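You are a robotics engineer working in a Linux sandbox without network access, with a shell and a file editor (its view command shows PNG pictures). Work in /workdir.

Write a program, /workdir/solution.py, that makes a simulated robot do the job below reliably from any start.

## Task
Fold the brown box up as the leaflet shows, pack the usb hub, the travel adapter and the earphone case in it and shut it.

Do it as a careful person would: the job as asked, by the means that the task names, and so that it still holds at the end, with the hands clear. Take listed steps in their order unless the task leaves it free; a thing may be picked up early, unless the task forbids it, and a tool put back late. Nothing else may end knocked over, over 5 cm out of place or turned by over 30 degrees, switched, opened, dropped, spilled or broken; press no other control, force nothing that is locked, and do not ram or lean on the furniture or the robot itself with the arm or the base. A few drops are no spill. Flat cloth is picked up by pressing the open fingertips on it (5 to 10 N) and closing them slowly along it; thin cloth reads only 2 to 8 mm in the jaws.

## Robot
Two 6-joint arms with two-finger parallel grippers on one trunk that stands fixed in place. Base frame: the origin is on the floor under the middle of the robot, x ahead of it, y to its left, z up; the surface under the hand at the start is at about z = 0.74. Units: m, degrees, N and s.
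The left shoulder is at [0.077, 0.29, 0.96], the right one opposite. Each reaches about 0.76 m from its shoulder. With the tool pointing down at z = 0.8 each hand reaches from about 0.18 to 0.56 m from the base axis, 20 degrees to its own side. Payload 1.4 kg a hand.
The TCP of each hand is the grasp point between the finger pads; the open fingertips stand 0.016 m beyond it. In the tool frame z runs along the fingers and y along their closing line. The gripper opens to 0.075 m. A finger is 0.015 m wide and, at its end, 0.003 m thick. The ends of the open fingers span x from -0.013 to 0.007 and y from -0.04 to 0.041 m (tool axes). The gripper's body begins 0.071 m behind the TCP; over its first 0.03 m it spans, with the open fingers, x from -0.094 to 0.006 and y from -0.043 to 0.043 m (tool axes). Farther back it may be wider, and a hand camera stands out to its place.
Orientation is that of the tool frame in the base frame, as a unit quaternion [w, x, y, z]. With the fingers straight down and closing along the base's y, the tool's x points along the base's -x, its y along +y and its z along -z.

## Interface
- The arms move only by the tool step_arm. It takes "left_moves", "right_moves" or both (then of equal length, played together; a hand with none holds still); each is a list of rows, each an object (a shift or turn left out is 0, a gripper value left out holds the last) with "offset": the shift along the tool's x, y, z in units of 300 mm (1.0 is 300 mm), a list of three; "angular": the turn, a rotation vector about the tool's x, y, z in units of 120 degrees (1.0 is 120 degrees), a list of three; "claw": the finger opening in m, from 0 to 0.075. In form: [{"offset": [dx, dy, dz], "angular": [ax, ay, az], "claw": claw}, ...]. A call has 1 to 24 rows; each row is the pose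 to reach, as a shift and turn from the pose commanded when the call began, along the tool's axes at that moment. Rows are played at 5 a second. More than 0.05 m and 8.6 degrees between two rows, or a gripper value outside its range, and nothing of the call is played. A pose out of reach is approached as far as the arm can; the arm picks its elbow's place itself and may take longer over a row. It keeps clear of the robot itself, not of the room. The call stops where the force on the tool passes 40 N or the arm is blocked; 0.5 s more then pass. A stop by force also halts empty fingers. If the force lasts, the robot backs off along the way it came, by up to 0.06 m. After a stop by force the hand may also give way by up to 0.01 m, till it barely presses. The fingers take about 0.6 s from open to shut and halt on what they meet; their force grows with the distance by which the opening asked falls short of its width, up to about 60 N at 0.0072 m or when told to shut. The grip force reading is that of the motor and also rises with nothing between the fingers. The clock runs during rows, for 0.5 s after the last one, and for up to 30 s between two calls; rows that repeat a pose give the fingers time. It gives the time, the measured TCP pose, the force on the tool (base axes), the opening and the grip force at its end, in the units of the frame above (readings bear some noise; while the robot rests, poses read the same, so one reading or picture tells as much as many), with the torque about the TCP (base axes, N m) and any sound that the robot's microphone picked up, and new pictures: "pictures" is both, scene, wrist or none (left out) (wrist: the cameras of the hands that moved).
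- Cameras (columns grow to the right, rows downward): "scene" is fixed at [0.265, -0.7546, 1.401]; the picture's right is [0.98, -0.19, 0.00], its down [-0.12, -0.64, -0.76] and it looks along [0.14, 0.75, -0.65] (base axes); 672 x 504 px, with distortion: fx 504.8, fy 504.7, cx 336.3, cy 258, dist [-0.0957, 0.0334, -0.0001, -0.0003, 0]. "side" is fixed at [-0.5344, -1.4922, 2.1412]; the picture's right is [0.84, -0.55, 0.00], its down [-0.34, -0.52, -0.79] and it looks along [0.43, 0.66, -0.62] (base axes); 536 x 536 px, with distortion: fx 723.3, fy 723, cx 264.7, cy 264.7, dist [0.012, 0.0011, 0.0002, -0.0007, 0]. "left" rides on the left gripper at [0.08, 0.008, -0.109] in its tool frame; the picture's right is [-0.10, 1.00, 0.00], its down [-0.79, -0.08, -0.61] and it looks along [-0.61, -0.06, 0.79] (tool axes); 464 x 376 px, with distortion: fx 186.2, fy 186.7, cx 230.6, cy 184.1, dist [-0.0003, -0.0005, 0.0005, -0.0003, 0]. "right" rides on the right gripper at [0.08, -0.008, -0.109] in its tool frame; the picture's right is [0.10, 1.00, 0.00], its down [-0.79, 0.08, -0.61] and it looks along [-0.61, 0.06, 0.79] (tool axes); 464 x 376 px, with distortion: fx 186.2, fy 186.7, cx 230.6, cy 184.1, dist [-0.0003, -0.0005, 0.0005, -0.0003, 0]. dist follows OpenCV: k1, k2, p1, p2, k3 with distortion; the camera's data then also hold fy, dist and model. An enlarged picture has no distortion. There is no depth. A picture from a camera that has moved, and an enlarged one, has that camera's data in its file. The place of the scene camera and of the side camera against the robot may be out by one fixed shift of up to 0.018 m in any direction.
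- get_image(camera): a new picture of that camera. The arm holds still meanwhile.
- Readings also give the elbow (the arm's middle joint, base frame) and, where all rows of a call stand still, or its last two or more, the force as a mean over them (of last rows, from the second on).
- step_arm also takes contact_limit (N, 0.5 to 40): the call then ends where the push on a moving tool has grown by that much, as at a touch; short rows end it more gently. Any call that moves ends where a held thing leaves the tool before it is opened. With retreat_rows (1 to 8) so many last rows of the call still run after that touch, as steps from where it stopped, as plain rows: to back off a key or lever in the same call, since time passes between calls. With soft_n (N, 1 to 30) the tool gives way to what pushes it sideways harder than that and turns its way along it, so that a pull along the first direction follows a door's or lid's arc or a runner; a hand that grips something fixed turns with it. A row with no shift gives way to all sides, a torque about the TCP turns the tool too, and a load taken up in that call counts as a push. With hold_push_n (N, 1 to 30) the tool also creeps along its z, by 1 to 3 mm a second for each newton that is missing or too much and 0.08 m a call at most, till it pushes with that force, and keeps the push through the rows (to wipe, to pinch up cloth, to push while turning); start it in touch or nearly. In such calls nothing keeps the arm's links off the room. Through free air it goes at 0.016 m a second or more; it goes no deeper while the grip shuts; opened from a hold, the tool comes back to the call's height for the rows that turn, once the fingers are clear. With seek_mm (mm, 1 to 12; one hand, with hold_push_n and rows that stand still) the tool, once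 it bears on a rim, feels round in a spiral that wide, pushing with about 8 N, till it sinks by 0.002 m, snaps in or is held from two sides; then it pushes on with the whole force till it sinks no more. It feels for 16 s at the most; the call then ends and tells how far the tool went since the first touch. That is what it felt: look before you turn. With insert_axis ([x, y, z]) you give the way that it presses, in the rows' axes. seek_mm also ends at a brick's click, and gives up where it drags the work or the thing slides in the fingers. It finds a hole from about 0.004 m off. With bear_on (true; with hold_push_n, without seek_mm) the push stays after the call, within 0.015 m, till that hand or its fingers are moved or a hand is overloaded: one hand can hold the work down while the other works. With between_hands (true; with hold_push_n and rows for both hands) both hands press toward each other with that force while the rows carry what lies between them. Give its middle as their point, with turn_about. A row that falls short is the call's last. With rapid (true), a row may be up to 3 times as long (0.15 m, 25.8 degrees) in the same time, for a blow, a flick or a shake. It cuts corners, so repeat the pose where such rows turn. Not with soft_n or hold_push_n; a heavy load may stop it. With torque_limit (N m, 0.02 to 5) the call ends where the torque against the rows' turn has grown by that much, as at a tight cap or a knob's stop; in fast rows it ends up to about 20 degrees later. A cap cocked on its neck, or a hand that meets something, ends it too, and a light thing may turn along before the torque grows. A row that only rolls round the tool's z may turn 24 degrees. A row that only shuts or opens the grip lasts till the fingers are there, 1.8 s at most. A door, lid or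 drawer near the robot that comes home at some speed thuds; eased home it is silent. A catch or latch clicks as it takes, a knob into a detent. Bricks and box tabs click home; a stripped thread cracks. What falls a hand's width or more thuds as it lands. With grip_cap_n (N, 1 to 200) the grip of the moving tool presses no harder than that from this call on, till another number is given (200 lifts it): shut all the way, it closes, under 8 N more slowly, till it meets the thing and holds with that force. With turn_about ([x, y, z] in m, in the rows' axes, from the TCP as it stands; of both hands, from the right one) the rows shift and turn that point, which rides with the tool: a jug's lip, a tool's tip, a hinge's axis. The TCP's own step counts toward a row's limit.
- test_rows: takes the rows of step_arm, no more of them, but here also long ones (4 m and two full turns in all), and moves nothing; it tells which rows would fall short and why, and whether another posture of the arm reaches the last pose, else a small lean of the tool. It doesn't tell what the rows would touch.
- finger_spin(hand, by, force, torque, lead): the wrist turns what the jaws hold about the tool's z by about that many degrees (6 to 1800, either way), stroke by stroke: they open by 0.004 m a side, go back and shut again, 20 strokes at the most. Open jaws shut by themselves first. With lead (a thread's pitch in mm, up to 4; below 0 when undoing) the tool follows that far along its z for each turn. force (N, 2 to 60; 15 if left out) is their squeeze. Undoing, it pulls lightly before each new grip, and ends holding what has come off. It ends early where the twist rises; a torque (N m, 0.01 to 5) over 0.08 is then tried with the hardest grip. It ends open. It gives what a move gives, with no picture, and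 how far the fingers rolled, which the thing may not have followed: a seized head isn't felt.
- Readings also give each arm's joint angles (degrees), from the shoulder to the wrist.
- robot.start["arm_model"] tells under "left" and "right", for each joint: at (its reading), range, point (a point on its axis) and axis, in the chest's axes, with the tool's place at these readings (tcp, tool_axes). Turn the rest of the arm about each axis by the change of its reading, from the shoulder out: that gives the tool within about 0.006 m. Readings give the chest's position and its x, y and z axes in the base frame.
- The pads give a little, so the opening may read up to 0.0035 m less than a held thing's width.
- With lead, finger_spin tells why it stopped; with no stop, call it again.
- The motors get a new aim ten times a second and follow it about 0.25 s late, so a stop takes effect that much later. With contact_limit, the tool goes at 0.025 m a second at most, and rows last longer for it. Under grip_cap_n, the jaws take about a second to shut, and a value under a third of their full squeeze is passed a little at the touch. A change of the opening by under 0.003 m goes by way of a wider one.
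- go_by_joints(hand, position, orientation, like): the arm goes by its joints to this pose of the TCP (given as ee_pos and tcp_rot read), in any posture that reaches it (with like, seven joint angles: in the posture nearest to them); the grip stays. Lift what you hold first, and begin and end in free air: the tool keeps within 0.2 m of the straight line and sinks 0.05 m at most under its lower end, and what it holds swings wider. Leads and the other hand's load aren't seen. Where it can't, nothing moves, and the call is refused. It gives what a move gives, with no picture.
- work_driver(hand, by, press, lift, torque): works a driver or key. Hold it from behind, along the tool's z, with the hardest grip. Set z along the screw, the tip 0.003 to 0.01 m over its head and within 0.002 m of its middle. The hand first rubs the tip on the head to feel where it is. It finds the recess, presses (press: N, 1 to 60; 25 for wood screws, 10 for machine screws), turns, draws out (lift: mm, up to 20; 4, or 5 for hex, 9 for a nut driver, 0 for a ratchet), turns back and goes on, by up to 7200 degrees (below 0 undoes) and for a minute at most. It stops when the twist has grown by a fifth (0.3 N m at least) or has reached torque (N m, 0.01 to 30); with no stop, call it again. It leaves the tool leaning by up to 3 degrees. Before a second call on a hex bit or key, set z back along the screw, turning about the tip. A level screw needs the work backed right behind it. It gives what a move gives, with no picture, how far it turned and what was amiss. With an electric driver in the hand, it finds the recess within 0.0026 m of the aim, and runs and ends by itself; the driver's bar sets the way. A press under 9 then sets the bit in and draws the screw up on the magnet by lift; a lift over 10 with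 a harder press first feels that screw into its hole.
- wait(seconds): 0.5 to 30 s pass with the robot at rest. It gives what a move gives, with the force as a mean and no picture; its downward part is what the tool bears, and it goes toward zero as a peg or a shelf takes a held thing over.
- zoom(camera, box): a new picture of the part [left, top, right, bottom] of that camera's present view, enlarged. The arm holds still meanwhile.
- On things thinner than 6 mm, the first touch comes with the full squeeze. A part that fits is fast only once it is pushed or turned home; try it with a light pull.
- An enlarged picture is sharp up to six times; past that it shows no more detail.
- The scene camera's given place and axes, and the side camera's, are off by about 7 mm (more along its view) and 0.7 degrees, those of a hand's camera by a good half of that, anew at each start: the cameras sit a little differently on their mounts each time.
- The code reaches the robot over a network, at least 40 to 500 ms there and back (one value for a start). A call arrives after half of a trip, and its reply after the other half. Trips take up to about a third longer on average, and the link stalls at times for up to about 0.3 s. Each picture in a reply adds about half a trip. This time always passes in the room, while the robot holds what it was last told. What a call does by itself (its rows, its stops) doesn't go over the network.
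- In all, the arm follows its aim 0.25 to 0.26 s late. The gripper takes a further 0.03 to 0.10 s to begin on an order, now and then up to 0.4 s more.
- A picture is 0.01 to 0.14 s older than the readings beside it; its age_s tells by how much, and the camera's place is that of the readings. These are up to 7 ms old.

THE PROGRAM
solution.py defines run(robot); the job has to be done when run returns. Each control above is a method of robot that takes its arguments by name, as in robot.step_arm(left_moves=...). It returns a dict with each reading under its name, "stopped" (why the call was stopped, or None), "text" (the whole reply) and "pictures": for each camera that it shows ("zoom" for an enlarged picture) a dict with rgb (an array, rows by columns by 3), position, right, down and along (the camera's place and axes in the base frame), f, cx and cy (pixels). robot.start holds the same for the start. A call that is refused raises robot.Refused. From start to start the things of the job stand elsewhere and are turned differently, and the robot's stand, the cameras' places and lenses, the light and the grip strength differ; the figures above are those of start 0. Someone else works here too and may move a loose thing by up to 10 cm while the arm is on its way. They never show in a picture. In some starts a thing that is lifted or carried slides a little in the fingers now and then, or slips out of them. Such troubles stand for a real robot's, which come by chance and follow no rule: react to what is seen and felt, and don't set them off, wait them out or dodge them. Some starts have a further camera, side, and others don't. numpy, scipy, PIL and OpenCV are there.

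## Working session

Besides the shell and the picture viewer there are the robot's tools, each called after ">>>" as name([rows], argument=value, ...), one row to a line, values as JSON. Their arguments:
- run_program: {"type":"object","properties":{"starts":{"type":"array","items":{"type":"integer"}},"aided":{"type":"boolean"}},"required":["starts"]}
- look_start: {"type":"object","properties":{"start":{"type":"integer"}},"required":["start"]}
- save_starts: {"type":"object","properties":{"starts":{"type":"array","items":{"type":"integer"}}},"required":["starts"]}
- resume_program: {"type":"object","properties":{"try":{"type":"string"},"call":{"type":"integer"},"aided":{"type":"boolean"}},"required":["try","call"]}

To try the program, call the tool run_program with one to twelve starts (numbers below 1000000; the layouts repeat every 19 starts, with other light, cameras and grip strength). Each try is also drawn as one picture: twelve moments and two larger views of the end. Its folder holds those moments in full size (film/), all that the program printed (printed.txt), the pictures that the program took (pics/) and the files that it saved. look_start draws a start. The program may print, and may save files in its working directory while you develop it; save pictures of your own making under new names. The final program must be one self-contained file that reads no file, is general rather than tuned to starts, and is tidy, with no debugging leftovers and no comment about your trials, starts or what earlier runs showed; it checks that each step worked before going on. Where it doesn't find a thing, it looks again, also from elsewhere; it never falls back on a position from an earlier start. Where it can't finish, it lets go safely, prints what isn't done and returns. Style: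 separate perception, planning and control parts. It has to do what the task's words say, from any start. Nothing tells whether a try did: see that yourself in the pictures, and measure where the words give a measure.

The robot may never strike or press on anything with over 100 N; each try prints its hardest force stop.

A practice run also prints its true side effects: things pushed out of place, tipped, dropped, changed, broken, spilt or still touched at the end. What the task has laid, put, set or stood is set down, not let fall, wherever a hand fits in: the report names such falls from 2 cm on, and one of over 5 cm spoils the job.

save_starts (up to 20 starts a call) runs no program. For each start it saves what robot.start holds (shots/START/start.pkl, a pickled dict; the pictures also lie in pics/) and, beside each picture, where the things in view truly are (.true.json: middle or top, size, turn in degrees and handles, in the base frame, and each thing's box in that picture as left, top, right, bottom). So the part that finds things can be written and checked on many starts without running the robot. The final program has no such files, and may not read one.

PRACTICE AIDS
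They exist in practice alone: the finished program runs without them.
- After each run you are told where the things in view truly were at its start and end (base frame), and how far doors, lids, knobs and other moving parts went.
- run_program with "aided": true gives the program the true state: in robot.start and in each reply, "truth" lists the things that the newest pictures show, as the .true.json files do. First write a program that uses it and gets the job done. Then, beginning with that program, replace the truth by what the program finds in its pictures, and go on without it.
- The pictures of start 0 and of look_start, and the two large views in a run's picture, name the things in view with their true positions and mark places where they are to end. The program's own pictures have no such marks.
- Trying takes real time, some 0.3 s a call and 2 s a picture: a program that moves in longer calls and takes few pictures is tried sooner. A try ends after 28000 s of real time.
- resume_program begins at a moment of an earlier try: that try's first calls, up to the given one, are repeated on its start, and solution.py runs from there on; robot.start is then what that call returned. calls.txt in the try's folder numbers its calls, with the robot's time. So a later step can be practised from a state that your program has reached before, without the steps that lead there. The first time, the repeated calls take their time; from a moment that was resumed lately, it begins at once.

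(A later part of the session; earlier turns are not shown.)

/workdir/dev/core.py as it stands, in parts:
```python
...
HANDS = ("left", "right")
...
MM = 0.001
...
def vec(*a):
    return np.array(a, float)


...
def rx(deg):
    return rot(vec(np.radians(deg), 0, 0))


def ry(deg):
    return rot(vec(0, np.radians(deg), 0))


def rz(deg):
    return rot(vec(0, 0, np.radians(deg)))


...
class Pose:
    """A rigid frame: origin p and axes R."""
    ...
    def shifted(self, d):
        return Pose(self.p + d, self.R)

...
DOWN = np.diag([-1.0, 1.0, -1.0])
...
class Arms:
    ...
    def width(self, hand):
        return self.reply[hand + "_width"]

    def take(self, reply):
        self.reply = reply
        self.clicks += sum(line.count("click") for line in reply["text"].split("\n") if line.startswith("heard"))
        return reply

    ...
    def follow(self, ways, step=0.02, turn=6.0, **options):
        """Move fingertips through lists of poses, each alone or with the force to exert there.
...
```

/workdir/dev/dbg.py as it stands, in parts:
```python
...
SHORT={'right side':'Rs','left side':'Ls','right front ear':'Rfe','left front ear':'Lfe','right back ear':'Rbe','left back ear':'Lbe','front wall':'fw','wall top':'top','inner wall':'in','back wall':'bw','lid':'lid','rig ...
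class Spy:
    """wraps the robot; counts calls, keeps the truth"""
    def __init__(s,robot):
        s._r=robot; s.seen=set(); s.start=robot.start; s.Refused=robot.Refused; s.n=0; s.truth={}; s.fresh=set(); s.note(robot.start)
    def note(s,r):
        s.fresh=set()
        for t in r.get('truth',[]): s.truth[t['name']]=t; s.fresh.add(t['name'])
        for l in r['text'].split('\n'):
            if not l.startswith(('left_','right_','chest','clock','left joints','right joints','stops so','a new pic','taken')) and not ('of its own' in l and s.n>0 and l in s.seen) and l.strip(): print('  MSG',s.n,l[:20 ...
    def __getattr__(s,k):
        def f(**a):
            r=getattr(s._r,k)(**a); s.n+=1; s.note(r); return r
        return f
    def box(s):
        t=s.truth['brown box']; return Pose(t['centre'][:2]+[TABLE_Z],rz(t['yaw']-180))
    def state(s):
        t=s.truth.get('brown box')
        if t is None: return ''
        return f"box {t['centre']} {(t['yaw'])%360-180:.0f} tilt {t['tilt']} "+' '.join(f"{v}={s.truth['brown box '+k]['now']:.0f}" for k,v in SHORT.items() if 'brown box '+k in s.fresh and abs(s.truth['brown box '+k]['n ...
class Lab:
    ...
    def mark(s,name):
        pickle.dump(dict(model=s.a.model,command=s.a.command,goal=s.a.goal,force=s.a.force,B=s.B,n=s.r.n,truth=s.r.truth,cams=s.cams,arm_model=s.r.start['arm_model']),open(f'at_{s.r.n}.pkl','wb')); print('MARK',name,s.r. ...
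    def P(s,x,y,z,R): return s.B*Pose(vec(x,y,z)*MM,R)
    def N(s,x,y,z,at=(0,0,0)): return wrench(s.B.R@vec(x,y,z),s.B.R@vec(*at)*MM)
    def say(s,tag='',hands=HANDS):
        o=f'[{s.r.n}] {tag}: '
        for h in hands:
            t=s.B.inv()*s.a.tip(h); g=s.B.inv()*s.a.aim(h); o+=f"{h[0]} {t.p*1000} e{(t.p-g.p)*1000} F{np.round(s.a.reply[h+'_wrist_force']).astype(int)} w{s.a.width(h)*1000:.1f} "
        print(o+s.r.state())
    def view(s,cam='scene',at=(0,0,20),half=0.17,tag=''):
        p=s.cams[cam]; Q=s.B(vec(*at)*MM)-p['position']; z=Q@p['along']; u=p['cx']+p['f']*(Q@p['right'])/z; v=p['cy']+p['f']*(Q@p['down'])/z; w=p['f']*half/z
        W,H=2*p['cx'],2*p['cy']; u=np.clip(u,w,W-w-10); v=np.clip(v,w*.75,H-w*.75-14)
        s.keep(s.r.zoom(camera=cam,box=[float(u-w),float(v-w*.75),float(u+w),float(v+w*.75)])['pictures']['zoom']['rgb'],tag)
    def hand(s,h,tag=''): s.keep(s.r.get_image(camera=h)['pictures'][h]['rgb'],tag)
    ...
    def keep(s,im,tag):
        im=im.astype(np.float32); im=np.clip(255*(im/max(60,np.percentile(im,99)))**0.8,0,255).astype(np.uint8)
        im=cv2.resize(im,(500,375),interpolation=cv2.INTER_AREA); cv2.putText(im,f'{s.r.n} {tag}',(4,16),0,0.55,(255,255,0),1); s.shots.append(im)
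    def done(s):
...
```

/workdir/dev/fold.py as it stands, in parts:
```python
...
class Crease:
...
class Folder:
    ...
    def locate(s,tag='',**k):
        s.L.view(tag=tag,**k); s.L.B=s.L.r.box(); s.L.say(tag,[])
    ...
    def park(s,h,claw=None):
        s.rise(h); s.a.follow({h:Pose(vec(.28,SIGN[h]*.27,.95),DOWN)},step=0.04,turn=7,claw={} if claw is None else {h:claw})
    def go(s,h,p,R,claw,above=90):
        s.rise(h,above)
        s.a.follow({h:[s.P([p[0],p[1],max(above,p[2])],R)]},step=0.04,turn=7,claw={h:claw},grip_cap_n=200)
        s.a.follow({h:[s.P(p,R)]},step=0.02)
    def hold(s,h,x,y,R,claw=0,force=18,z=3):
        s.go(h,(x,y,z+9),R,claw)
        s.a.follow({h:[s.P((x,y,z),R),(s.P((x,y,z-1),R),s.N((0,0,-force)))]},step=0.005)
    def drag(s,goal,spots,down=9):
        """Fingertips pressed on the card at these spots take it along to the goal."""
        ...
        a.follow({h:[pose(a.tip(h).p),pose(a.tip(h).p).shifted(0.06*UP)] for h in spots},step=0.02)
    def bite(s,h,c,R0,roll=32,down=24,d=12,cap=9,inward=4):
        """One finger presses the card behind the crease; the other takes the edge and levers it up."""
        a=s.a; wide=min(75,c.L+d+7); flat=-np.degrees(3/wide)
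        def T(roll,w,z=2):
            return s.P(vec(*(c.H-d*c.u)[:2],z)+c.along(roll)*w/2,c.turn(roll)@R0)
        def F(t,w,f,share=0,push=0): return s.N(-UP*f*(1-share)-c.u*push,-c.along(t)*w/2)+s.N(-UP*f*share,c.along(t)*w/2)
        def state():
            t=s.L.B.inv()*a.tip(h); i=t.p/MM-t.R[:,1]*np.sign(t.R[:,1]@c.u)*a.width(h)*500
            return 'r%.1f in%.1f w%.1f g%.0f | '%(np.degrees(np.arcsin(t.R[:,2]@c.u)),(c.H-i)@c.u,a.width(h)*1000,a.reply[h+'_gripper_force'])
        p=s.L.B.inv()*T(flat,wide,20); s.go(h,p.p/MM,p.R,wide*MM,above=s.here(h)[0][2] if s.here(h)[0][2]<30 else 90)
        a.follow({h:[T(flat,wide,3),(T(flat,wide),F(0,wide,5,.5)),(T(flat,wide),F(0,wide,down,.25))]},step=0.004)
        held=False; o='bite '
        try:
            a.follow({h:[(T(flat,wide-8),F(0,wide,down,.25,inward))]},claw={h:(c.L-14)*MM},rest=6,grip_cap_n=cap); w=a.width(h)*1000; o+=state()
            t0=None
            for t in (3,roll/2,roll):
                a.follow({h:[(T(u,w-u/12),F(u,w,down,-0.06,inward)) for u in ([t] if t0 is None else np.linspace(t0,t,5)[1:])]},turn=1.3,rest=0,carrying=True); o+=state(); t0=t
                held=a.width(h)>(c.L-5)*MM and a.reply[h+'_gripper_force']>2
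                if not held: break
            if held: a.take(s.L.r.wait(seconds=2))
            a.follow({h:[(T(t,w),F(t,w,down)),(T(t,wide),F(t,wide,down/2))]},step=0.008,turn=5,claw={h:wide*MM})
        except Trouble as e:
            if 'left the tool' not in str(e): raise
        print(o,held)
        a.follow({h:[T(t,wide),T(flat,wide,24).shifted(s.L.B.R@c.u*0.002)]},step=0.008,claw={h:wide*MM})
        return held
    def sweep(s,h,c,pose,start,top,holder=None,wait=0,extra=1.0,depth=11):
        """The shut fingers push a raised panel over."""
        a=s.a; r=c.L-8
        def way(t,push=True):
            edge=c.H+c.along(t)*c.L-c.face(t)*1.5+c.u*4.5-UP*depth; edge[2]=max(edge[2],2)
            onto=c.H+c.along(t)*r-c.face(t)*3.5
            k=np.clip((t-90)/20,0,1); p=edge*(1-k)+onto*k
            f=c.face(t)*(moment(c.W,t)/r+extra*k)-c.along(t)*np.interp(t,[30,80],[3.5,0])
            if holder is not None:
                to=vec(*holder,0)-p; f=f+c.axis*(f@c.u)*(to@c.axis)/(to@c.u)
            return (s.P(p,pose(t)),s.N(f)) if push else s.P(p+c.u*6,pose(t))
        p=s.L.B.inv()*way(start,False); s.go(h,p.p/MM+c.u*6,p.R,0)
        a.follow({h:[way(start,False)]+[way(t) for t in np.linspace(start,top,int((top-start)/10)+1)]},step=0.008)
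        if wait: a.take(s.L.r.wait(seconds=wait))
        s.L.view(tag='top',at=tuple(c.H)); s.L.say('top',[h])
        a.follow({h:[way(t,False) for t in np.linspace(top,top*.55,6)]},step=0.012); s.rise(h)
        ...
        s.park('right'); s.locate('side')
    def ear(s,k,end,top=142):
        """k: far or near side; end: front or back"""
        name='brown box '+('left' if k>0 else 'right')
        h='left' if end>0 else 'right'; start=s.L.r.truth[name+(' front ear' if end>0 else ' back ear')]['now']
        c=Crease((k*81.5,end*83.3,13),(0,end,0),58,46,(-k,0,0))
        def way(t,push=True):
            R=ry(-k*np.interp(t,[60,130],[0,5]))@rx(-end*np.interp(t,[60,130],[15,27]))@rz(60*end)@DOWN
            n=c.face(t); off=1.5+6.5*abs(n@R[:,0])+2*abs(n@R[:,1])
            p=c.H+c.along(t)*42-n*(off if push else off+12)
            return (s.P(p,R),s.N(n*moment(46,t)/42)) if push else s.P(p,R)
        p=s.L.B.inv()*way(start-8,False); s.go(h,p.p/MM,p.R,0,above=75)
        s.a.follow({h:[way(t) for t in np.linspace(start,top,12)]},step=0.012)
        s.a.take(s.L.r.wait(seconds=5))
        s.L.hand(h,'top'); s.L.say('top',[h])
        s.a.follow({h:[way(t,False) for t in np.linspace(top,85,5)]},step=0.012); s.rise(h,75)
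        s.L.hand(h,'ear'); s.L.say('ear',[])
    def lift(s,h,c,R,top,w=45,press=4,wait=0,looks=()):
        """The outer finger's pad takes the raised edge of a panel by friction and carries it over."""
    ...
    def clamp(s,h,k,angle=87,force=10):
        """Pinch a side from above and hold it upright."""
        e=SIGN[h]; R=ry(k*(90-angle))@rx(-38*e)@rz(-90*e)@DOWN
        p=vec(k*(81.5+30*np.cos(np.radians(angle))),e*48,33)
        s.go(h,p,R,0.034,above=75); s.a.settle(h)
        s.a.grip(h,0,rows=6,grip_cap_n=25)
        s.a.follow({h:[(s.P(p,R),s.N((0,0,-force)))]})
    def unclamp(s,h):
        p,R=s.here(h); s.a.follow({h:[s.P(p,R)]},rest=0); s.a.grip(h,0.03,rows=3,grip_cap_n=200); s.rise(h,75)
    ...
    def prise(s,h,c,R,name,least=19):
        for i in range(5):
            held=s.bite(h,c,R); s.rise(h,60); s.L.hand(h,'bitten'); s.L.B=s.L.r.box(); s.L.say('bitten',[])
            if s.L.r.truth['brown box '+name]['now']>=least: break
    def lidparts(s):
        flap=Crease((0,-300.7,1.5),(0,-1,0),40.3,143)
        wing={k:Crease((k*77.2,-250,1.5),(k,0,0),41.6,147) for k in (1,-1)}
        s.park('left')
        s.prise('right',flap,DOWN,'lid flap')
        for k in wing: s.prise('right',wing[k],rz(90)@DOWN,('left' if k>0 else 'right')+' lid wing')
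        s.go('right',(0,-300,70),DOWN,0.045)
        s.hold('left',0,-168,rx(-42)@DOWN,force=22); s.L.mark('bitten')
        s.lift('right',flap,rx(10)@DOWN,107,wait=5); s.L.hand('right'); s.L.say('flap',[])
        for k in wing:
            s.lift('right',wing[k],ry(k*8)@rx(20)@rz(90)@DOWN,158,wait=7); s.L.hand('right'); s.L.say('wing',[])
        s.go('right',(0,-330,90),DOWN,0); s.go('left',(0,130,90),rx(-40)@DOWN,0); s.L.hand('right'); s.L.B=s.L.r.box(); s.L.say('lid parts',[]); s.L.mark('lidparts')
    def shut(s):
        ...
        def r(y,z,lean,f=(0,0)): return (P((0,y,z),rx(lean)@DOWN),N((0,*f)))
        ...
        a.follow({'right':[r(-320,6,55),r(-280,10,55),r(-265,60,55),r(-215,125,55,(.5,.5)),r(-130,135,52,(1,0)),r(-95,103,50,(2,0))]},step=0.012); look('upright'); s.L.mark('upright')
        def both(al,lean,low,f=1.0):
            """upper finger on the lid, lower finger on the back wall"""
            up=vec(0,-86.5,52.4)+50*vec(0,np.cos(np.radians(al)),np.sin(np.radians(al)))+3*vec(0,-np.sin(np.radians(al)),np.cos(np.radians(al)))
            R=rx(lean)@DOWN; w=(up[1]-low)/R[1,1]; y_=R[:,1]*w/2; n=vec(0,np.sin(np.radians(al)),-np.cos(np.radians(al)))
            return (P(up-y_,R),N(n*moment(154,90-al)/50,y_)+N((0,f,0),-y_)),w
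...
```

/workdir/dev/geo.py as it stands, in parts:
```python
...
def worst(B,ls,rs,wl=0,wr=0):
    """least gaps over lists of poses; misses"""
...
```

```bash
cd /workdir/dev; python - <<'E'
s=open('fold.py').read()
old=s[s.index("        a.follow({h:[T(flat,wide,3),(T(flat,wide),F(0,wide,5,.5))"):s.index("    def sweep(")]
new='''        held=False; o='bite '; t=flat
        try:
            a.follow({h:[T(flat,wide,3),(T(flat,wide),F(0,wide,5,.5)),(T(flat,wide),F(0,wide,down,.25))]},step=0.004); o+=state()
            a.follow({h:[(T(flat,wide-8),F(0,wide,down,.25,inward))]},claw={h:(c.L-14)*MM},rest=6,grip_cap_n=cap); w=a.width(h)*1000; o+=state()
            t0=None
            for t in (3,roll/2,roll):
                a.follow({h:[(T(u,w-u/12),F(u,w,down,-0.06,inward)) for u in ([t] if t0 is None else np.linspace(t0,t,5)[1:])]},turn=1.3,rest=0,carrying=True); o+=state(); t0=t
                held=a.width(h)>(c.L-5)*MM and a.reply[h+'_gripper_force']>2
                if not held: break
            if held: a.take(s.L.r.wait(seconds=2))
            a.follow({h:[(T(t,w),F(t,w,down)),(T(t,wide),F(t,wide,down/2))]},step=0.008,turn=5,claw={h:wide*MM})
        except Trouble as e:
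            held=None if 'force' in str(e) else False
        print(o,held)
        a.follow({h:[T(t,wide),T(flat,wide,24).shifted(s.L.B.R@c.u*0.002)]},step=0.008,claw={h:wide*MM})
        return held
'''
s=s.replace(old,new)
s=s.replace("'r%.1f in%.1f w%.1f g%.0f | '%(","'r%.0f in%.0f w%.1f g%.0f F%.0f | '%(").replace("a.reply[h+'_gripper_force'])\n","a.reply[h+'_gripper_force'],np.linalg.norm(a.reply[h+'_wrist_force']))\n")
s=s.replace('''        for i in range(5):
            held=s.bite(h,c,R); s.rise''','''        down=21
        for i in range(5):
            held=s.bite(h,c,R,down=down); down-=3*(held is None); s.rise''')
s=s.replace("        s.park('left')\n        s.prise('right',flap,DOWN,'lid flap')\n","        if not skip: s.park('left'); s.prise('right',flap,DOWN,'lid flap')\n").replace("def lidparts(s):","def lidparts(s,skip=False):")
open('fold.py','w').write(s)
E
cat > exp.py <<'E'
from fold import *
@guarded
def run(robot,keep):
    L=Lab(robot,resume='/workdir/runs/065_start0/at_291.pkl'); keep.append(L); a=L.a; F=Folder(L); L.B=L.r.box()
    F.lidparts(); F.shut()
E
```

```text
(no output)
```

>>> resume_program(try="065_start0", call=291, aided=true)

```text
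start 0: the program ran to its end; ended at 1095 s after 192 calls; force stops 0; side effects: kit box lid is still touched; picture: runs/066_start0/film.png
truly, at the start (base frame, m): brown box middle [0.357, -0.037, 0.741], turned 174.0 degrees; usb hub middle [0.577, 0.141, 0.749], turned -31.0 degrees; brown box inside top [0.357, -0.039, 0.743], turned 174.0 degrees; travel adapter middle [0.551, -0.027, 0.754], turned 99.0 degrees; earphone case middle [0.551, -0.166, 0.752], turned 84.0 degrees; brown box right front ear middle [0.262, 0.085, 0.741], turned to -0.0 degrees (shut 90.0, open 0.0); brown box back wall middle [0.346, -0.149, 0.741], turned to -0.0 degrees (shut 90.0, open 0.0); brown box inner wall middle [0.374, 0.131, 0.741], turned to -0.0 degrees (shut 90.0, open 0.0); brown box wall top middle [0.371, 0.103, 0.741], turned to -0.0 degrees (shut 90.0, open 0.0); brown box right back ear middle [0.239, -0.138, 0.741], turned to 0.0 degrees (shut 90.0, open 0.0); brown box front wall middle [0.368, 0.074, 0.741], turned to -0.0 degrees (shut 90.0, open 0.0); brown box lid middle [0.335, -0.256, 0.741], turned to 0.0 degrees (shut 90.0, open 0.0); brown box right lid wing middle [0.238, -0.249, 0.741], turned to 0.0 degrees (shut 90.0, open 0.0); brown box right side middle [0.25, -0.027, 0.741], turned to -0.0 degrees (shut 90.0, open 0.0); brown box left back ear middle [0.452, -0.159, 0.741], turned to 0.0 degrees (shut 90.0, open 0.0); brown box left lid wing middle [0.431, -0.269, 0.741], turned to 0.0 degrees (shut 90.0, open 0.0)
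truly, at the end (base frame, m): brown box middle [0.4, 0.166, 0.741], turned 174.0 degrees; usb hub middle [0.577, 0.141, 0.749], turned -31.0 degrees; brown box inside top [0.4, 0.164, 0.743], turned 174.0 degrees; travel adapter middle [0.551, -0.027, 0.754], turned 99.0 degrees; earphone case middle [0.551, -0.166, 0.752], turned 84.0 degrees; brown box lid flap middle [0.388, 0.055, 0.914], turned to 64.9 degrees (shut 90.0, open 0.0); brown box lid middle [0.385, 0.033, 0.824], turned to 91.1 degrees (shut 90.0, open 0.0); brown box right lid wing middle [0.289, 0.043, 0.828], turned to -1.3 degrees (shut 90.0, open 0.0); brown box left lid wing middle [0.46, 0.044, 0.827], turned to 102.5 degrees (shut 90.0, open 0.0); brown box right back ear middle [0.337, 0.085, 0.768], turned to 82.1 degrees (shut 90.0, open 0.0); brown box left back ear middle [0.444, 0.079, 0.767], turned to 92.8 degrees (shut 90.0, open 0.0); brown box right side middle [0.318, 0.175, 0.767], turned to 88.7 degrees (shut 90.0, open 0.0); brown box left side middle [0.481, 0.157, 0.767], turned to 89.8 degrees (shut 90.0, open 0.0); brown box wall top middle [0.409, 0.249, 0.793], turned to 77.1 degrees (shut 90.0, open 0.0); brown box back wall middle [0.388, 0.055, 0.742], turned to 1.3 degrees (shut 90.0, open 0.0); brown box inner wall middle [0.409, 0.245, 0.769], turned to 101.9 degrees (shut 90.0, open 0.0)
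truly, parts that move: brown box right front ear turns from 90 (shut) to 0 (open) degrees: -0 at the start, -0 to 90.8 on the way, 89.6 at the end; brown box back wall turns from 90 (shut) to 0 (open) degrees: -0 at the start, -0.9 to 14.7 on the way, 1.3 at the end; brown box inner wall turns from 90 (shut) to 0 (open) degrees: -0 at the start, -0 to 132 on the way, 101.9 at the end; brown box wall top turns from 90 (shut) to 0 (open) degrees: -0 at the start, -0 to 78.9 on the way, 77.1 at the end; brown box right back ear turns from 90 (shut) to 0 (open) degrees: 0 at the start, 0 to 91.1 on the way, 82.1 at the end; brown box front wall turns from 90 (shut) to 0 (open) degrees: -0 at the start, -0 to 90.6 on the way, 89.6 at the end; brown box lid turns from 90 (shut) to 0 (open) degrees: 0 at the start, -0.2 to 131.4 on the way, 91.1 at the end; brown box right lid wing turns from 90 (shut) to 0 (open) degrees: 0 at the start, -1.9 to 1.1 on the way, -1.3 at the end
w=9 lid=112 Rw=1 Lw=112 flap=65
w 52.803847577293354
[457] 60: r [ -2.1 -75.9  79.6] e[-2.1  1.4  5.3] F[-1 -1  4] w52.3 box [0.382, 0.066, 0.741] -4 tilt 0 Rfe=91 Lfe=90 Rbe=82 fw=90 top=77 in=102 bw=1 lid=128 Rw=1 Lw=116 flap=65
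w 64.91553061810124
[459] 45: r [ -3.5 -64.7  81.8] e[-3.5  7.2 18.5] F[-3 -5  7] w64.9 box [0.383, 0.066, 0.741] -4 tilt 0 Rfe=91 Lfe=90 Rbe=84 fw=90 top=77 in=102 bw=10 lid=128 Rw=1 Lw=117 flap=65
w 68.91796080797076
[461] 33: r [ -2.9 -57.6  81.7] e[-2.9 10.8 25.9] F[-3 -6 12] w68.3 box [0.383, 0.066, 0.741] -4 tilt 0 Rfe=91 Lfe=90 Rbe=91 fw=91 top=77 in=102 bw=15 lid=128 Rw=-0 Lw=119 flap=65
w 69.62933217168859
[463] 22: r [ -2.1 -55.1  79.4] e[-2.1 10.7 30.1] F[-2 -7 15] w68.3 box [0.383, 0.066, 0.741] -4 tilt 0 Rfe=91 Lfe=90 Rbe=91 fw=91 top=77 in=102 bw=14 lid=129 Rw=-2 Lw=120 flap=65
MARK 22 463
[465] ready: l [ -1.2  96.1 101.4] e[-1.2 -0.4 -4. ] F[ 2  0 -1] w0.0 r [ -1.5 -54.7  78.4] e[-1.5 11.2 29.1] F[-2 -6 14] w68.3 box [0.383, 0.068, 0.741] -4 tilt 0 Rfe=90 Rbe=91 Lbe=153 fw=90 top=77 in=102 bw=12 lid=130 Rw=-2 Lw=125 flap=65
[467] tucked: l [-3.4 64.7 85.5] e[-3.4 -7.9  1.1] F[0 0 1] w0.0 r [ -1.  -54.2  77.6] e[-1.  11.6 28.3] F[-3 -5 12] w68.3 box [0.383, 0.069, 0.741] -4 tilt 0 Rfe=90 Lfe=90 Rbe=91 fw=90 top=77 in=102 bw=11 lid=131 Rw=-2 Lw=128 flap=65
[469] 16: l [-4.  67.1 71.5] e[-4.  -9.   3.7] F[-1 -1  1] w0.0 r [  1.8 -44.7  74.7] e[ 1.8 20.1 27.2] F[-1 -3  6] w66.6 box [0.388, 0.082, 0.741] -2 tilt 0 Rfe=90 Lfe=90 Rbe=85 fw=90 top=77 in=102 bw=5 lid=131 Rw=-1 Lw=130 flap=65
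[471] 11: l [-2.3 66.8 58.7] e[ -2.3 -10.    5.1] F[-1  0  2] w0.0 r [  5.9 -43.7  67.8] e[ 5.9 20.6 22. ] F[-2 -2  6] w64.9 box [0.389, 0.084, 0.741] -2 tilt 0 Rfe=90 Lfe=90 Rbe=88 fw=90 top=77 in=102 bw=8 lid=131 Rw=-1 Lw=129 flap=65
[473] 4: l [ 2.8 95.9 61.9] e[ 2.8  0.9 -0.1] F[-2 -1  0] w0.0 r [  5.5 -43.9  66.3] e[ 5.5 19.8 22.9] F[-2 -2  8] w62.4 box [0.389, 0.085, 0.741] -2 tilt 0 Rfe=90 Lfe=90 Rbe=91 fw=90 top=77 in=102 bw=10 lid=131 Rw=-1 Lw=130 flap=65
[476] pressed: l [-9.3 72.  26.2] e[ -9.3  17.  -26.8] F[-1  1  1] w0.0 r [  5.7 -43.6  66.4] e[ 5.7 20.1 23. ] F[-1 -2  9] w62.2 box [0.389, 0.085, 0.741] -2 tilt 0 Rs=89 Rfe=90 Lfe=90 Rbe=91 fw=90 top=77 in=102 bw=10 lid=131 Lw=130 flap=65
[481] free: box [0.4, 0.165, 0.741] -6 tilt 0 Rs=89 Ls=90 Rbe=82 Lbe=93 top=77 in=102 bw=1 lid=91 Rw=-1 Lw=102 flap=65
[483] 30 s: box [0.4, 0.166, 0.741] -6 tilt 0 Rs=89 Ls=90 Rbe=82 Lbe=93 top=77 in=102 bw=1 lid=91 Rw=-1 Lw=102 flap=65
```

```bash
cd /workdir; head -48 runs/066_start0/printed.txt | cut -c1-260 | sed 's/Rfe=[0-9]* //; s/Lfe=[0-9]* //; s/fw=90 top=7[0-9] in=10[0-9] //'
```

```text
bite r-2 in10 w59.0 g0 F22 | r-3 in9 w50.6 g8 F23 | r3 in9 w50.4 g7 F20 | r15 in6 w25.6 g0 F19 |  False
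[303] bitten: box [0.389, 0.059, 0.742] -3 tilt 0 Rbe=82 Lbe=83 Rw=1
bite r-3 in11 w59.4 g0 F22 | r-3 in10 w51.2 g12 F22 | r3 in10 w50.8 g10 F21 | r17 in10 w49.8 g11 F20 | r32 in9 w47.5 g4 F21 |  True
[316] bitten: box [0.389, 0.056, 0.741] -3 tilt 0 Rbe=82 Lbe=83 Rw=1 flap=20
bite r-3 in15 w60.1 g0 F22 | r-2 in12 w53.6 g10 F19 | r3 in12 w53.1 g9 F18 | r14 in12 w29.0 g0 F15 |  False
[327] bitten: box [0.386, 0.056, 0.742] -4 tilt 0 Ls=89 Rbe=82 Lbe=83 fw=90 top=78 Rw=1 Lw=4 flap=20
bite r-3 in15 w60.7 g0 F23 | r-2 in13 w55.4 g6 F19 | r3 in11 w52.3 g12 F19 | r15 in11 w28.8 g0 F15 |  False
[338] bitten: box [0.381, 0.058, 0.742] -4 tilt 0 Ls=89 Rbe=82 Lbe=83 fw=90 top=78 Rw=1 Lw=9 flap=20
bite r-3 in15 w60.5 g0 F23 | r-3 in10 w48.1 g11 F17 | r3 in10 w47.9 g9 F17 | r16 in11 w44.3 g9 F18 | r30 in19 w38.0 g7 F18 |  True
[351] bitten: box [0.367, 0.059, 0.742] -5 tilt 0 Ls=89 Rbe=82 Lbe=83 fw=90 top=78 Rw=1 Lw=20 flap=20
  MSG 355 right hand out of reach, approached as far as the arm can: row 13 (row 13: the arm would meet the robot's body; short by 0.004 m and 1.0 degrees)
bite  False
[360] bitten: box [0.368, 0.06, 0.742] -5 tilt 0 Rs=89 Rbe=82 Lbe=83 fw=90 top=78 Rw=1 Lw=20 flap=20
  MSG 364 right hand out of reach, approached as far as the arm can: row 14 (row 14: the arm would meet the robot's body; short by 0.005 m and 1.0 degrees)
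bite  False
[369] bitten: box [0.368, 0.06, 0.742] -5 tilt 0 Rs=89 Rbe=82 Lbe=83 fw=90 top=78 Rw=1 Lw=20 flap=20
  MSG 373 right hand out of reach, approached as far as the arm can: row 14 (row 14: the arm would meet the robot's body; short by 0.004 m and 1.0 degrees)
bite  False
[378] bitten: box [0.368, 0.06, 0.742] -5 tilt 0 Rs=89 Rbe=82 Lbe=83 fw=90 top=78 Rw=1 Lw=20 flap=20
  MSG 382 right hand out of reach, approached as far as the arm can: row 14 (row 14: the arm would meet the robot's body; short by 0.006 m and 1.0 degrees)
bite  False
[387] bitten: box [0.369, 0.061, 0.742] -5 tilt 0 Rs=89 Rbe=82 Lbe=83 fw=90 top=78 Rw=1 Lw=20 flap=20
  MSG 391 right hand out of reach, approached as far as the arm can: row 14 (row 14: the arm would meet the robot's body; short by 0.006 m and 1.0 degrees)
bite  False
[396] bitten: box [0.369, 0.061, 0.742] -5 tilt 0 Rs=89 Rbe=82 Lbe=83 fw=90 top=78 Rw=1 Lw=20 flap=20
MARK bitten 402
  MSG 409 2.32 times; it has an f, cx and cy of its own
[409] 107: r [  -2.5 -261.9   34.6] e[-2.5  9.3 -0.2] F[-2 -3  1] w45.4 box [0.375, 0.062, 0.745] -6 tilt 3 Rs=89 Ls=90 Rbe=82 Lbe=67 top=77 in=102 bw=2 Rw=1 Lw=20 flap=114
[412] flap: box [0.375, 0.062, 0.745] -6 tilt 2 Rs=89 Ls=90 Rbe=82 Lbe=67 top=77 in=102 bw=2 Rw=1 Lw=20 flap=65
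[420] 158: r [  12.3 -253.2   12.4] e[-13.9  -3.2  -5.4] F[ 1 -3  8] w45.1 box [0.376, 0.062, 0.745] -6 tilt 2 Rs=89 Ls=90 Rbe=82 Lbe=66 top=77 in=102 bw=2 Rw=1 Lw=172 flap=65
[423] wing: box [0.376, 0.062, 0.745] -6 tilt 2 Rs=89 Ls=90 Rbe=82 Lbe=66 top=77 in=102 bw=2 Rw=1 Lw=103 flap=65
[431] 158: r [ -13.4 -253.    16.2] e[12.8 -3.  -1.7] F[-1  0  1] w44.9 box [0.377, 0.061, 0.744] -6 tilt 2 Rs=89 Ls=90 Rbe=82 Lbe=65 top=77 in=102 bw=2 Rw=1 Lw=103 flap=65
[434] wing: box [0.377, 0.061, 0.744] -6 tilt 2 Rs=89 Ls=90 Rbe=82 Lbe=64 top=77 in=102 bw=2 Rw=1 Lw=103 flap=65
[440] lid parts: box [0.378, 0.061, 0.741] -6 tilt 0 Rs=89 Ls=90 Rw=1 Lw=103 flap=65
MARK lidparts 440
  MSG 448 3.24 times; it has an f, cx and cy of its own
[448] lifted: l [-1.1 80.4 53.5] e[-1.1 -1.6  1.5] F[ 1  2 15] w0.0 r [  -0.7 -236.   173. ] e[-0.7  4.   3. ] F[ 0 -1 -1] w0.0 box [0.378, 0.061, 0.741] -6 tilt 0 Rs=89 Ls=90 Rbe=82 Lw=103 flap=65
[450] let down: l [-1.2 80.3 53.4] e[-1.2 -1.7  1.4] F[ 1  2 15] w0.0 r [   1.  -347.4   19.8] e[ 1.  -2.4 -0.2] F[0 2 1] w0.0 box [0.378, 0.06, 0.741] -6 tilt 0 Rs=89 Ls=90 Rw=1 Lw=103 flap=65
[453] upright: l [-0.5 85.  53.8] e[-0.5  3.   1.8] F[ 1  4 16] w0.0 r [ -4.  -91.8 110. ] e[-4.   3.2  7. ] F[-3 -2  2] w0.0 box [0.382, 0.066, 0.741] -4 tilt 0 Rbe=82 bw=7 lid=104 Rw=1 Lw=106 flap=65
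MARK upright 453
[455] 75: l [-0.5 84.9 53.8] e[-0.5  2.9  1.8] F[ 1  4 16] w0.0 r [ -4.4 -72.8 104.1] e[-4.4  2.2  1.1] F[-2 -2  2] w0.0 box [0.382, 0.066, 0.741] -4 tilt 0 Rbe=82 bw=9 lid=112 Rw=1 Lw=112 flap=65
w 52.803847577293354
[457] 60: r [ -2.1 -75.9  79.6] e[-2.1  1.4  5.3] F[-1 -1  4] w52.3 box [0.382, 0.066, 0.741] -4 tilt 0 Rbe=82 bw=1 lid=128 Rw=1 Lw=116 flap=65
w 64.91553061810124
[459] 45: r [ -3.5 -64.7  81.8] e[-3.5  7.2 18.5] F[-3 -5  7] w64.9 box [0.383, 0.066, 0.741] -4 tilt 0 Rbe=84 bw=10 lid=128 Rw=1 Lw=117 flap=65
w 68.91796080797076
[461] 33: r [ -2.9 -57.6  81.7] e[-2.9 10.8 25.9] F[-3 -6 12] w68.3 box [0.383, 0.066, 0.741] -4 tilt 0 Rbe=91 fw=91 top=77 in=102 bw=15 lid=128 Rw=-0 Lw=119 flap=65
w 69.62933217168859
```

View /workdir/pics/last.png

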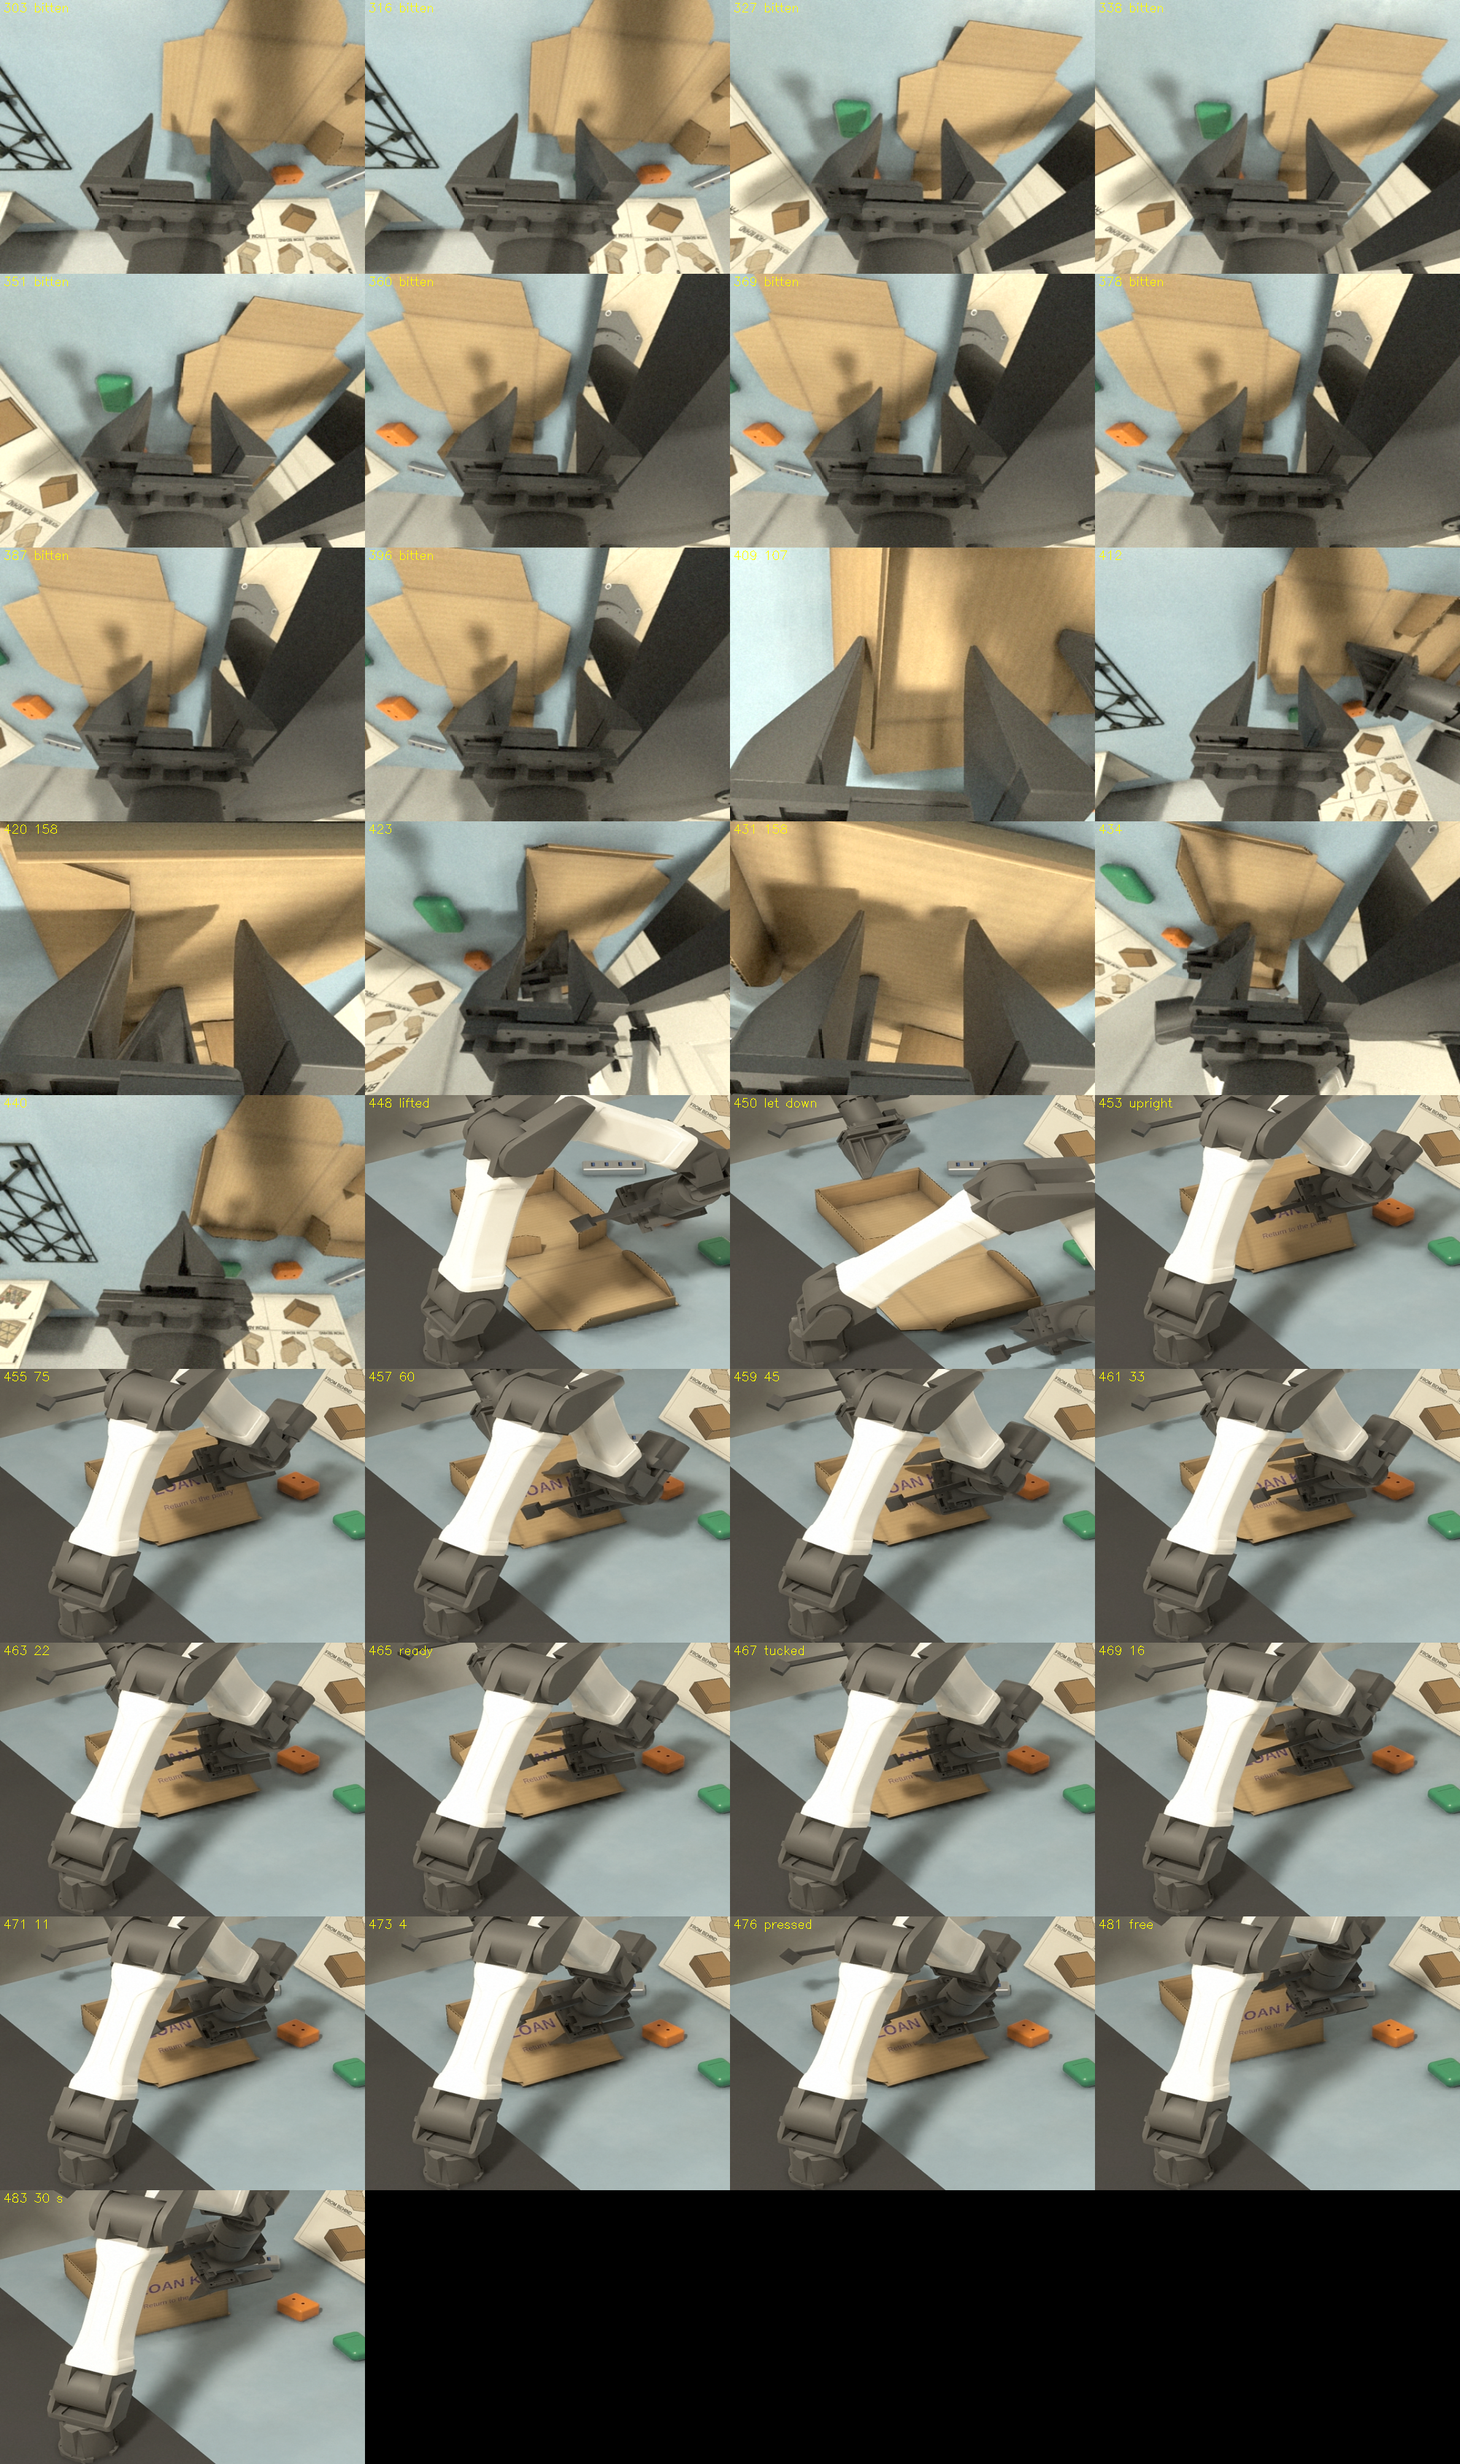

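```bash
cd /workdir/dev; cat > t.py <<'E'
from geo import *
B=Pose(vec(.405,.06,.74),rz(0))
for hy,hl in ((-168,-42),(-190,-42),(-190,-36),(-185,-30)):
  for y,lean in ((-250,20),(-265,20),(-265,30)):
    l=[(0,hy,3,rx(hl)@DOWN)]
    o=''
    for k in (1,-1):
        R=ry(k*8)@rx(lean)@rz(90)@DOWN
        o+=worst(B,l,[(k*x,y,z,R) for x,z in ((105,2),(75,25),(55,32),(26,15),(12,12))],0,.045)+' '
    print(hy,hl,y,lean,o,worst(B,l,[(0,y,z,rx(10)@DOWN) for y,z in ((-328,2),(-290,30),(-262,34))],0,.045))
E
python t.py
```

```text
-168 -42 -250 20 [ 27  48 111 177] [ 26  53 111  41]  [ 70  58 111 111]
-168 -42 -265 20 [ 41  55 111 177] [ 41  58 111  41]  [ 70  58 111 111]
-168 -42 -265 30 [ 60  78 111 178] [ 59  76 111  39]  [ 70  58 111 111]
-190 -42 -250 20 [  7  51 111 177] [  6  43 111  41]  [ 51  45 111 111]
-190 -42 -265 20 [ 21  48 111 177] [ 20  53 111  41]  [ 51  45 111 111]
-190 -42 -265 30 [ 40  64 111 178] [ 39  60 111  39]  [ 51  45 111 111]
-190 -36 -250 20 [ -1  41 111 177] [ -2  41 111  41]  [ 41  44 111 111]
-190 -36 -265 20 [ 11  52 111 177] [ 10  55 111  41]  [ 41  44 111 111]
-190 -36 -265 30 [ 30  61 111 178] [ 29  58 111  39]  [ 41  44 111 111]
-185 -30 -250 20 [ -6  35 111 177] [ -7  34 111  41]  [ 37  46 111 111]
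-185 -30 -265 20 [  6  48 111 177] [  5  47 111  41]  [ 37  46 111 111]
-185 -30 -265 30 [ 25  61 111 178] [ 24  60 111  39]  [ 37  46 111 111]
```

```bash
cd /workdir/dev; python - <<'E'
s=open('fold.py').read()
s=s.replace("def bite(s,h,c,R0,roll=32,down=24,d=12,cap=9,inward=4):","def bite(s,h,c,R0,roll=32,down=24,d=12,cap=9,inward=4,turn=2.6):")
old=s[s.index("            t0=None\n"):s.index("            if held: a.take(s.L.r.wait(seconds=2))")]
s=s.replace(old,'''            t=roll
            a.follow({h:[(T(u,w-u/12),F(u,w,down,-0.06,inward)) for u in np.linspace(2,roll,7)]},turn=turn,rest=0,carrying=True); o+=state()
            held=a.width(h)>(c.L-5)*MM and a.reply[h+'_gripper_force']>2
''')
s=s.replace("def ear(s,k,end,top=142):","def ear(s,k,end,top=142):")
old=s[s.index("    def lidparts("):s.index("        def both(al")]
s=s.replace(old,'''    def lidparts(s):
        flap=Crease((0,-300.7,1.5),(0,-1,0),40.3,143)
        wing={k:Crease((k*77.2,-250,1.5),(k,0,0),41.6,147) for k in (-1,1)}
        s.park('left')
        for k in wing: s.prise('right',wing[k],rz(90)@DOWN,('left' if k>0 else 'right')+' lid wing')
        s.prise('right',flap,DOWN,'lid flap')
        s.go('right',(0,-300,70),DOWN,0.045)
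        s.hold('left',0,-190,rx(-42)@DOWN,force=20); s.L.mark('bitten')
        for k in wing:
            wing[k].H[1]=-262
            s.lift('right',wing[k],ry(k*8)@rx(30)@rz(90)@DOWN,143,wait=6); s.L.hand('right'); s.L.say('wing',[])
        s.lift('right',flap,rx(10)@DOWN,107,wait=5); s.L.hand('right'); s.L.say('flap',[])
        s.go('right',(0,-330,90),DOWN,0); s.go('left',(0,130,90),rx(-40)@DOWN,0); s.L.hand('right'); s.L.B=s.L.r.box(); s.L.say('lid parts',[]); s.L.mark('lidparts')
    def back(s):
        a=s.a; P=s.P; N=s.N
        def look(tag,hs=HANDS): s.L.view(cam='scene',at=(0,-120,60),half=0.22,tag=tag); s.L.say(tag,hs)
        RL=rx(-55)@DOWN
        s.hold('left',0,82,RL,force=15,z=53)
        def r(y,z,lean,f=(0,0)): return (P((0,y,z),rx(lean)@DOWN),N((0,*f)))
        s.go('right',(0,-322,14),rx(50)@DOWN,0)
        a.follow({'right':[r(-318,5,50),r(-304,5,50,(1,0)),r(-303,6,50,(4,0)),r(-297,40,50,(3,1))]},step=0.005); look('40')
        a.follow({'right':[r(-270,60,55,(1,1)),r(-225,85,55,(1,1))]},step=0.01); look('85')
        a.follow({'right':[r(-190,130,55,(1,1))]},step=0.01); look('130')
        a.follow({'right':[r(-135,135,55,(1.5,.5))]},step=0.01); look('135')
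    def shut(s):
        a=s.a; P=s.P; N=s.N
        def look(tag,hs=HANDS): s.L.view(cam='side',at=(0,-80,60),half=0.25,tag=tag); s.L.say(tag,hs)
        RL=rx(-55)@DOWN
        def r(y,z,lean,f=(0,0)): return (P((0,y,z),rx(lean)@DOWN),N((0,*f)))
''')
open('fold.py','w').write(s)
s=open('dbg.py').read()
s=s.replace("abs(s.truth['brown box '+k]['now'])>0.4)","abs(s.truth['brown box '+k]['now'])>0.4 and (v not in s.quiet))").replace("class Spy:\n","class Spy:\n    quiet=()\n")
s=s.replace("not ('of its own' in l and s.n>0 and l in s.seen)","'of its own' not in l")
s=s.replace("im=cv2.resize(im,(500,375)","im=cv2.resize(im,(400,300)")
open('dbg.py','w').write(s)
E
cat > exp.py <<'E'
from fold import *
@guarded
def run(robot,keep):
    L=Lab(robot,resume='/workdir/runs/065_start0/at_291.pkl'); keep.append(L); a=L.a; F=Folder(L); L.B=L.r.box(); L.r.quiet=('Rfe','Lfe','fw','top','in')
    F.drag(Pose(vec(.405,.06,.74),rz(0)),{'left':(0,10),'right':(0,-220)}); F.park('right'); F.locate('dragged')
    for k in (1,-1):
        F.clamp('left',k,89); F.ear(k,-1,top=153); F.unclamp('left'); F.park('right'); F.locate('ear')
    L.shots=[]; L.mark('ears')
    F.lidparts(); L.shots=L.shots[-4:]; F.back()
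E
```

```text
(no output)
```

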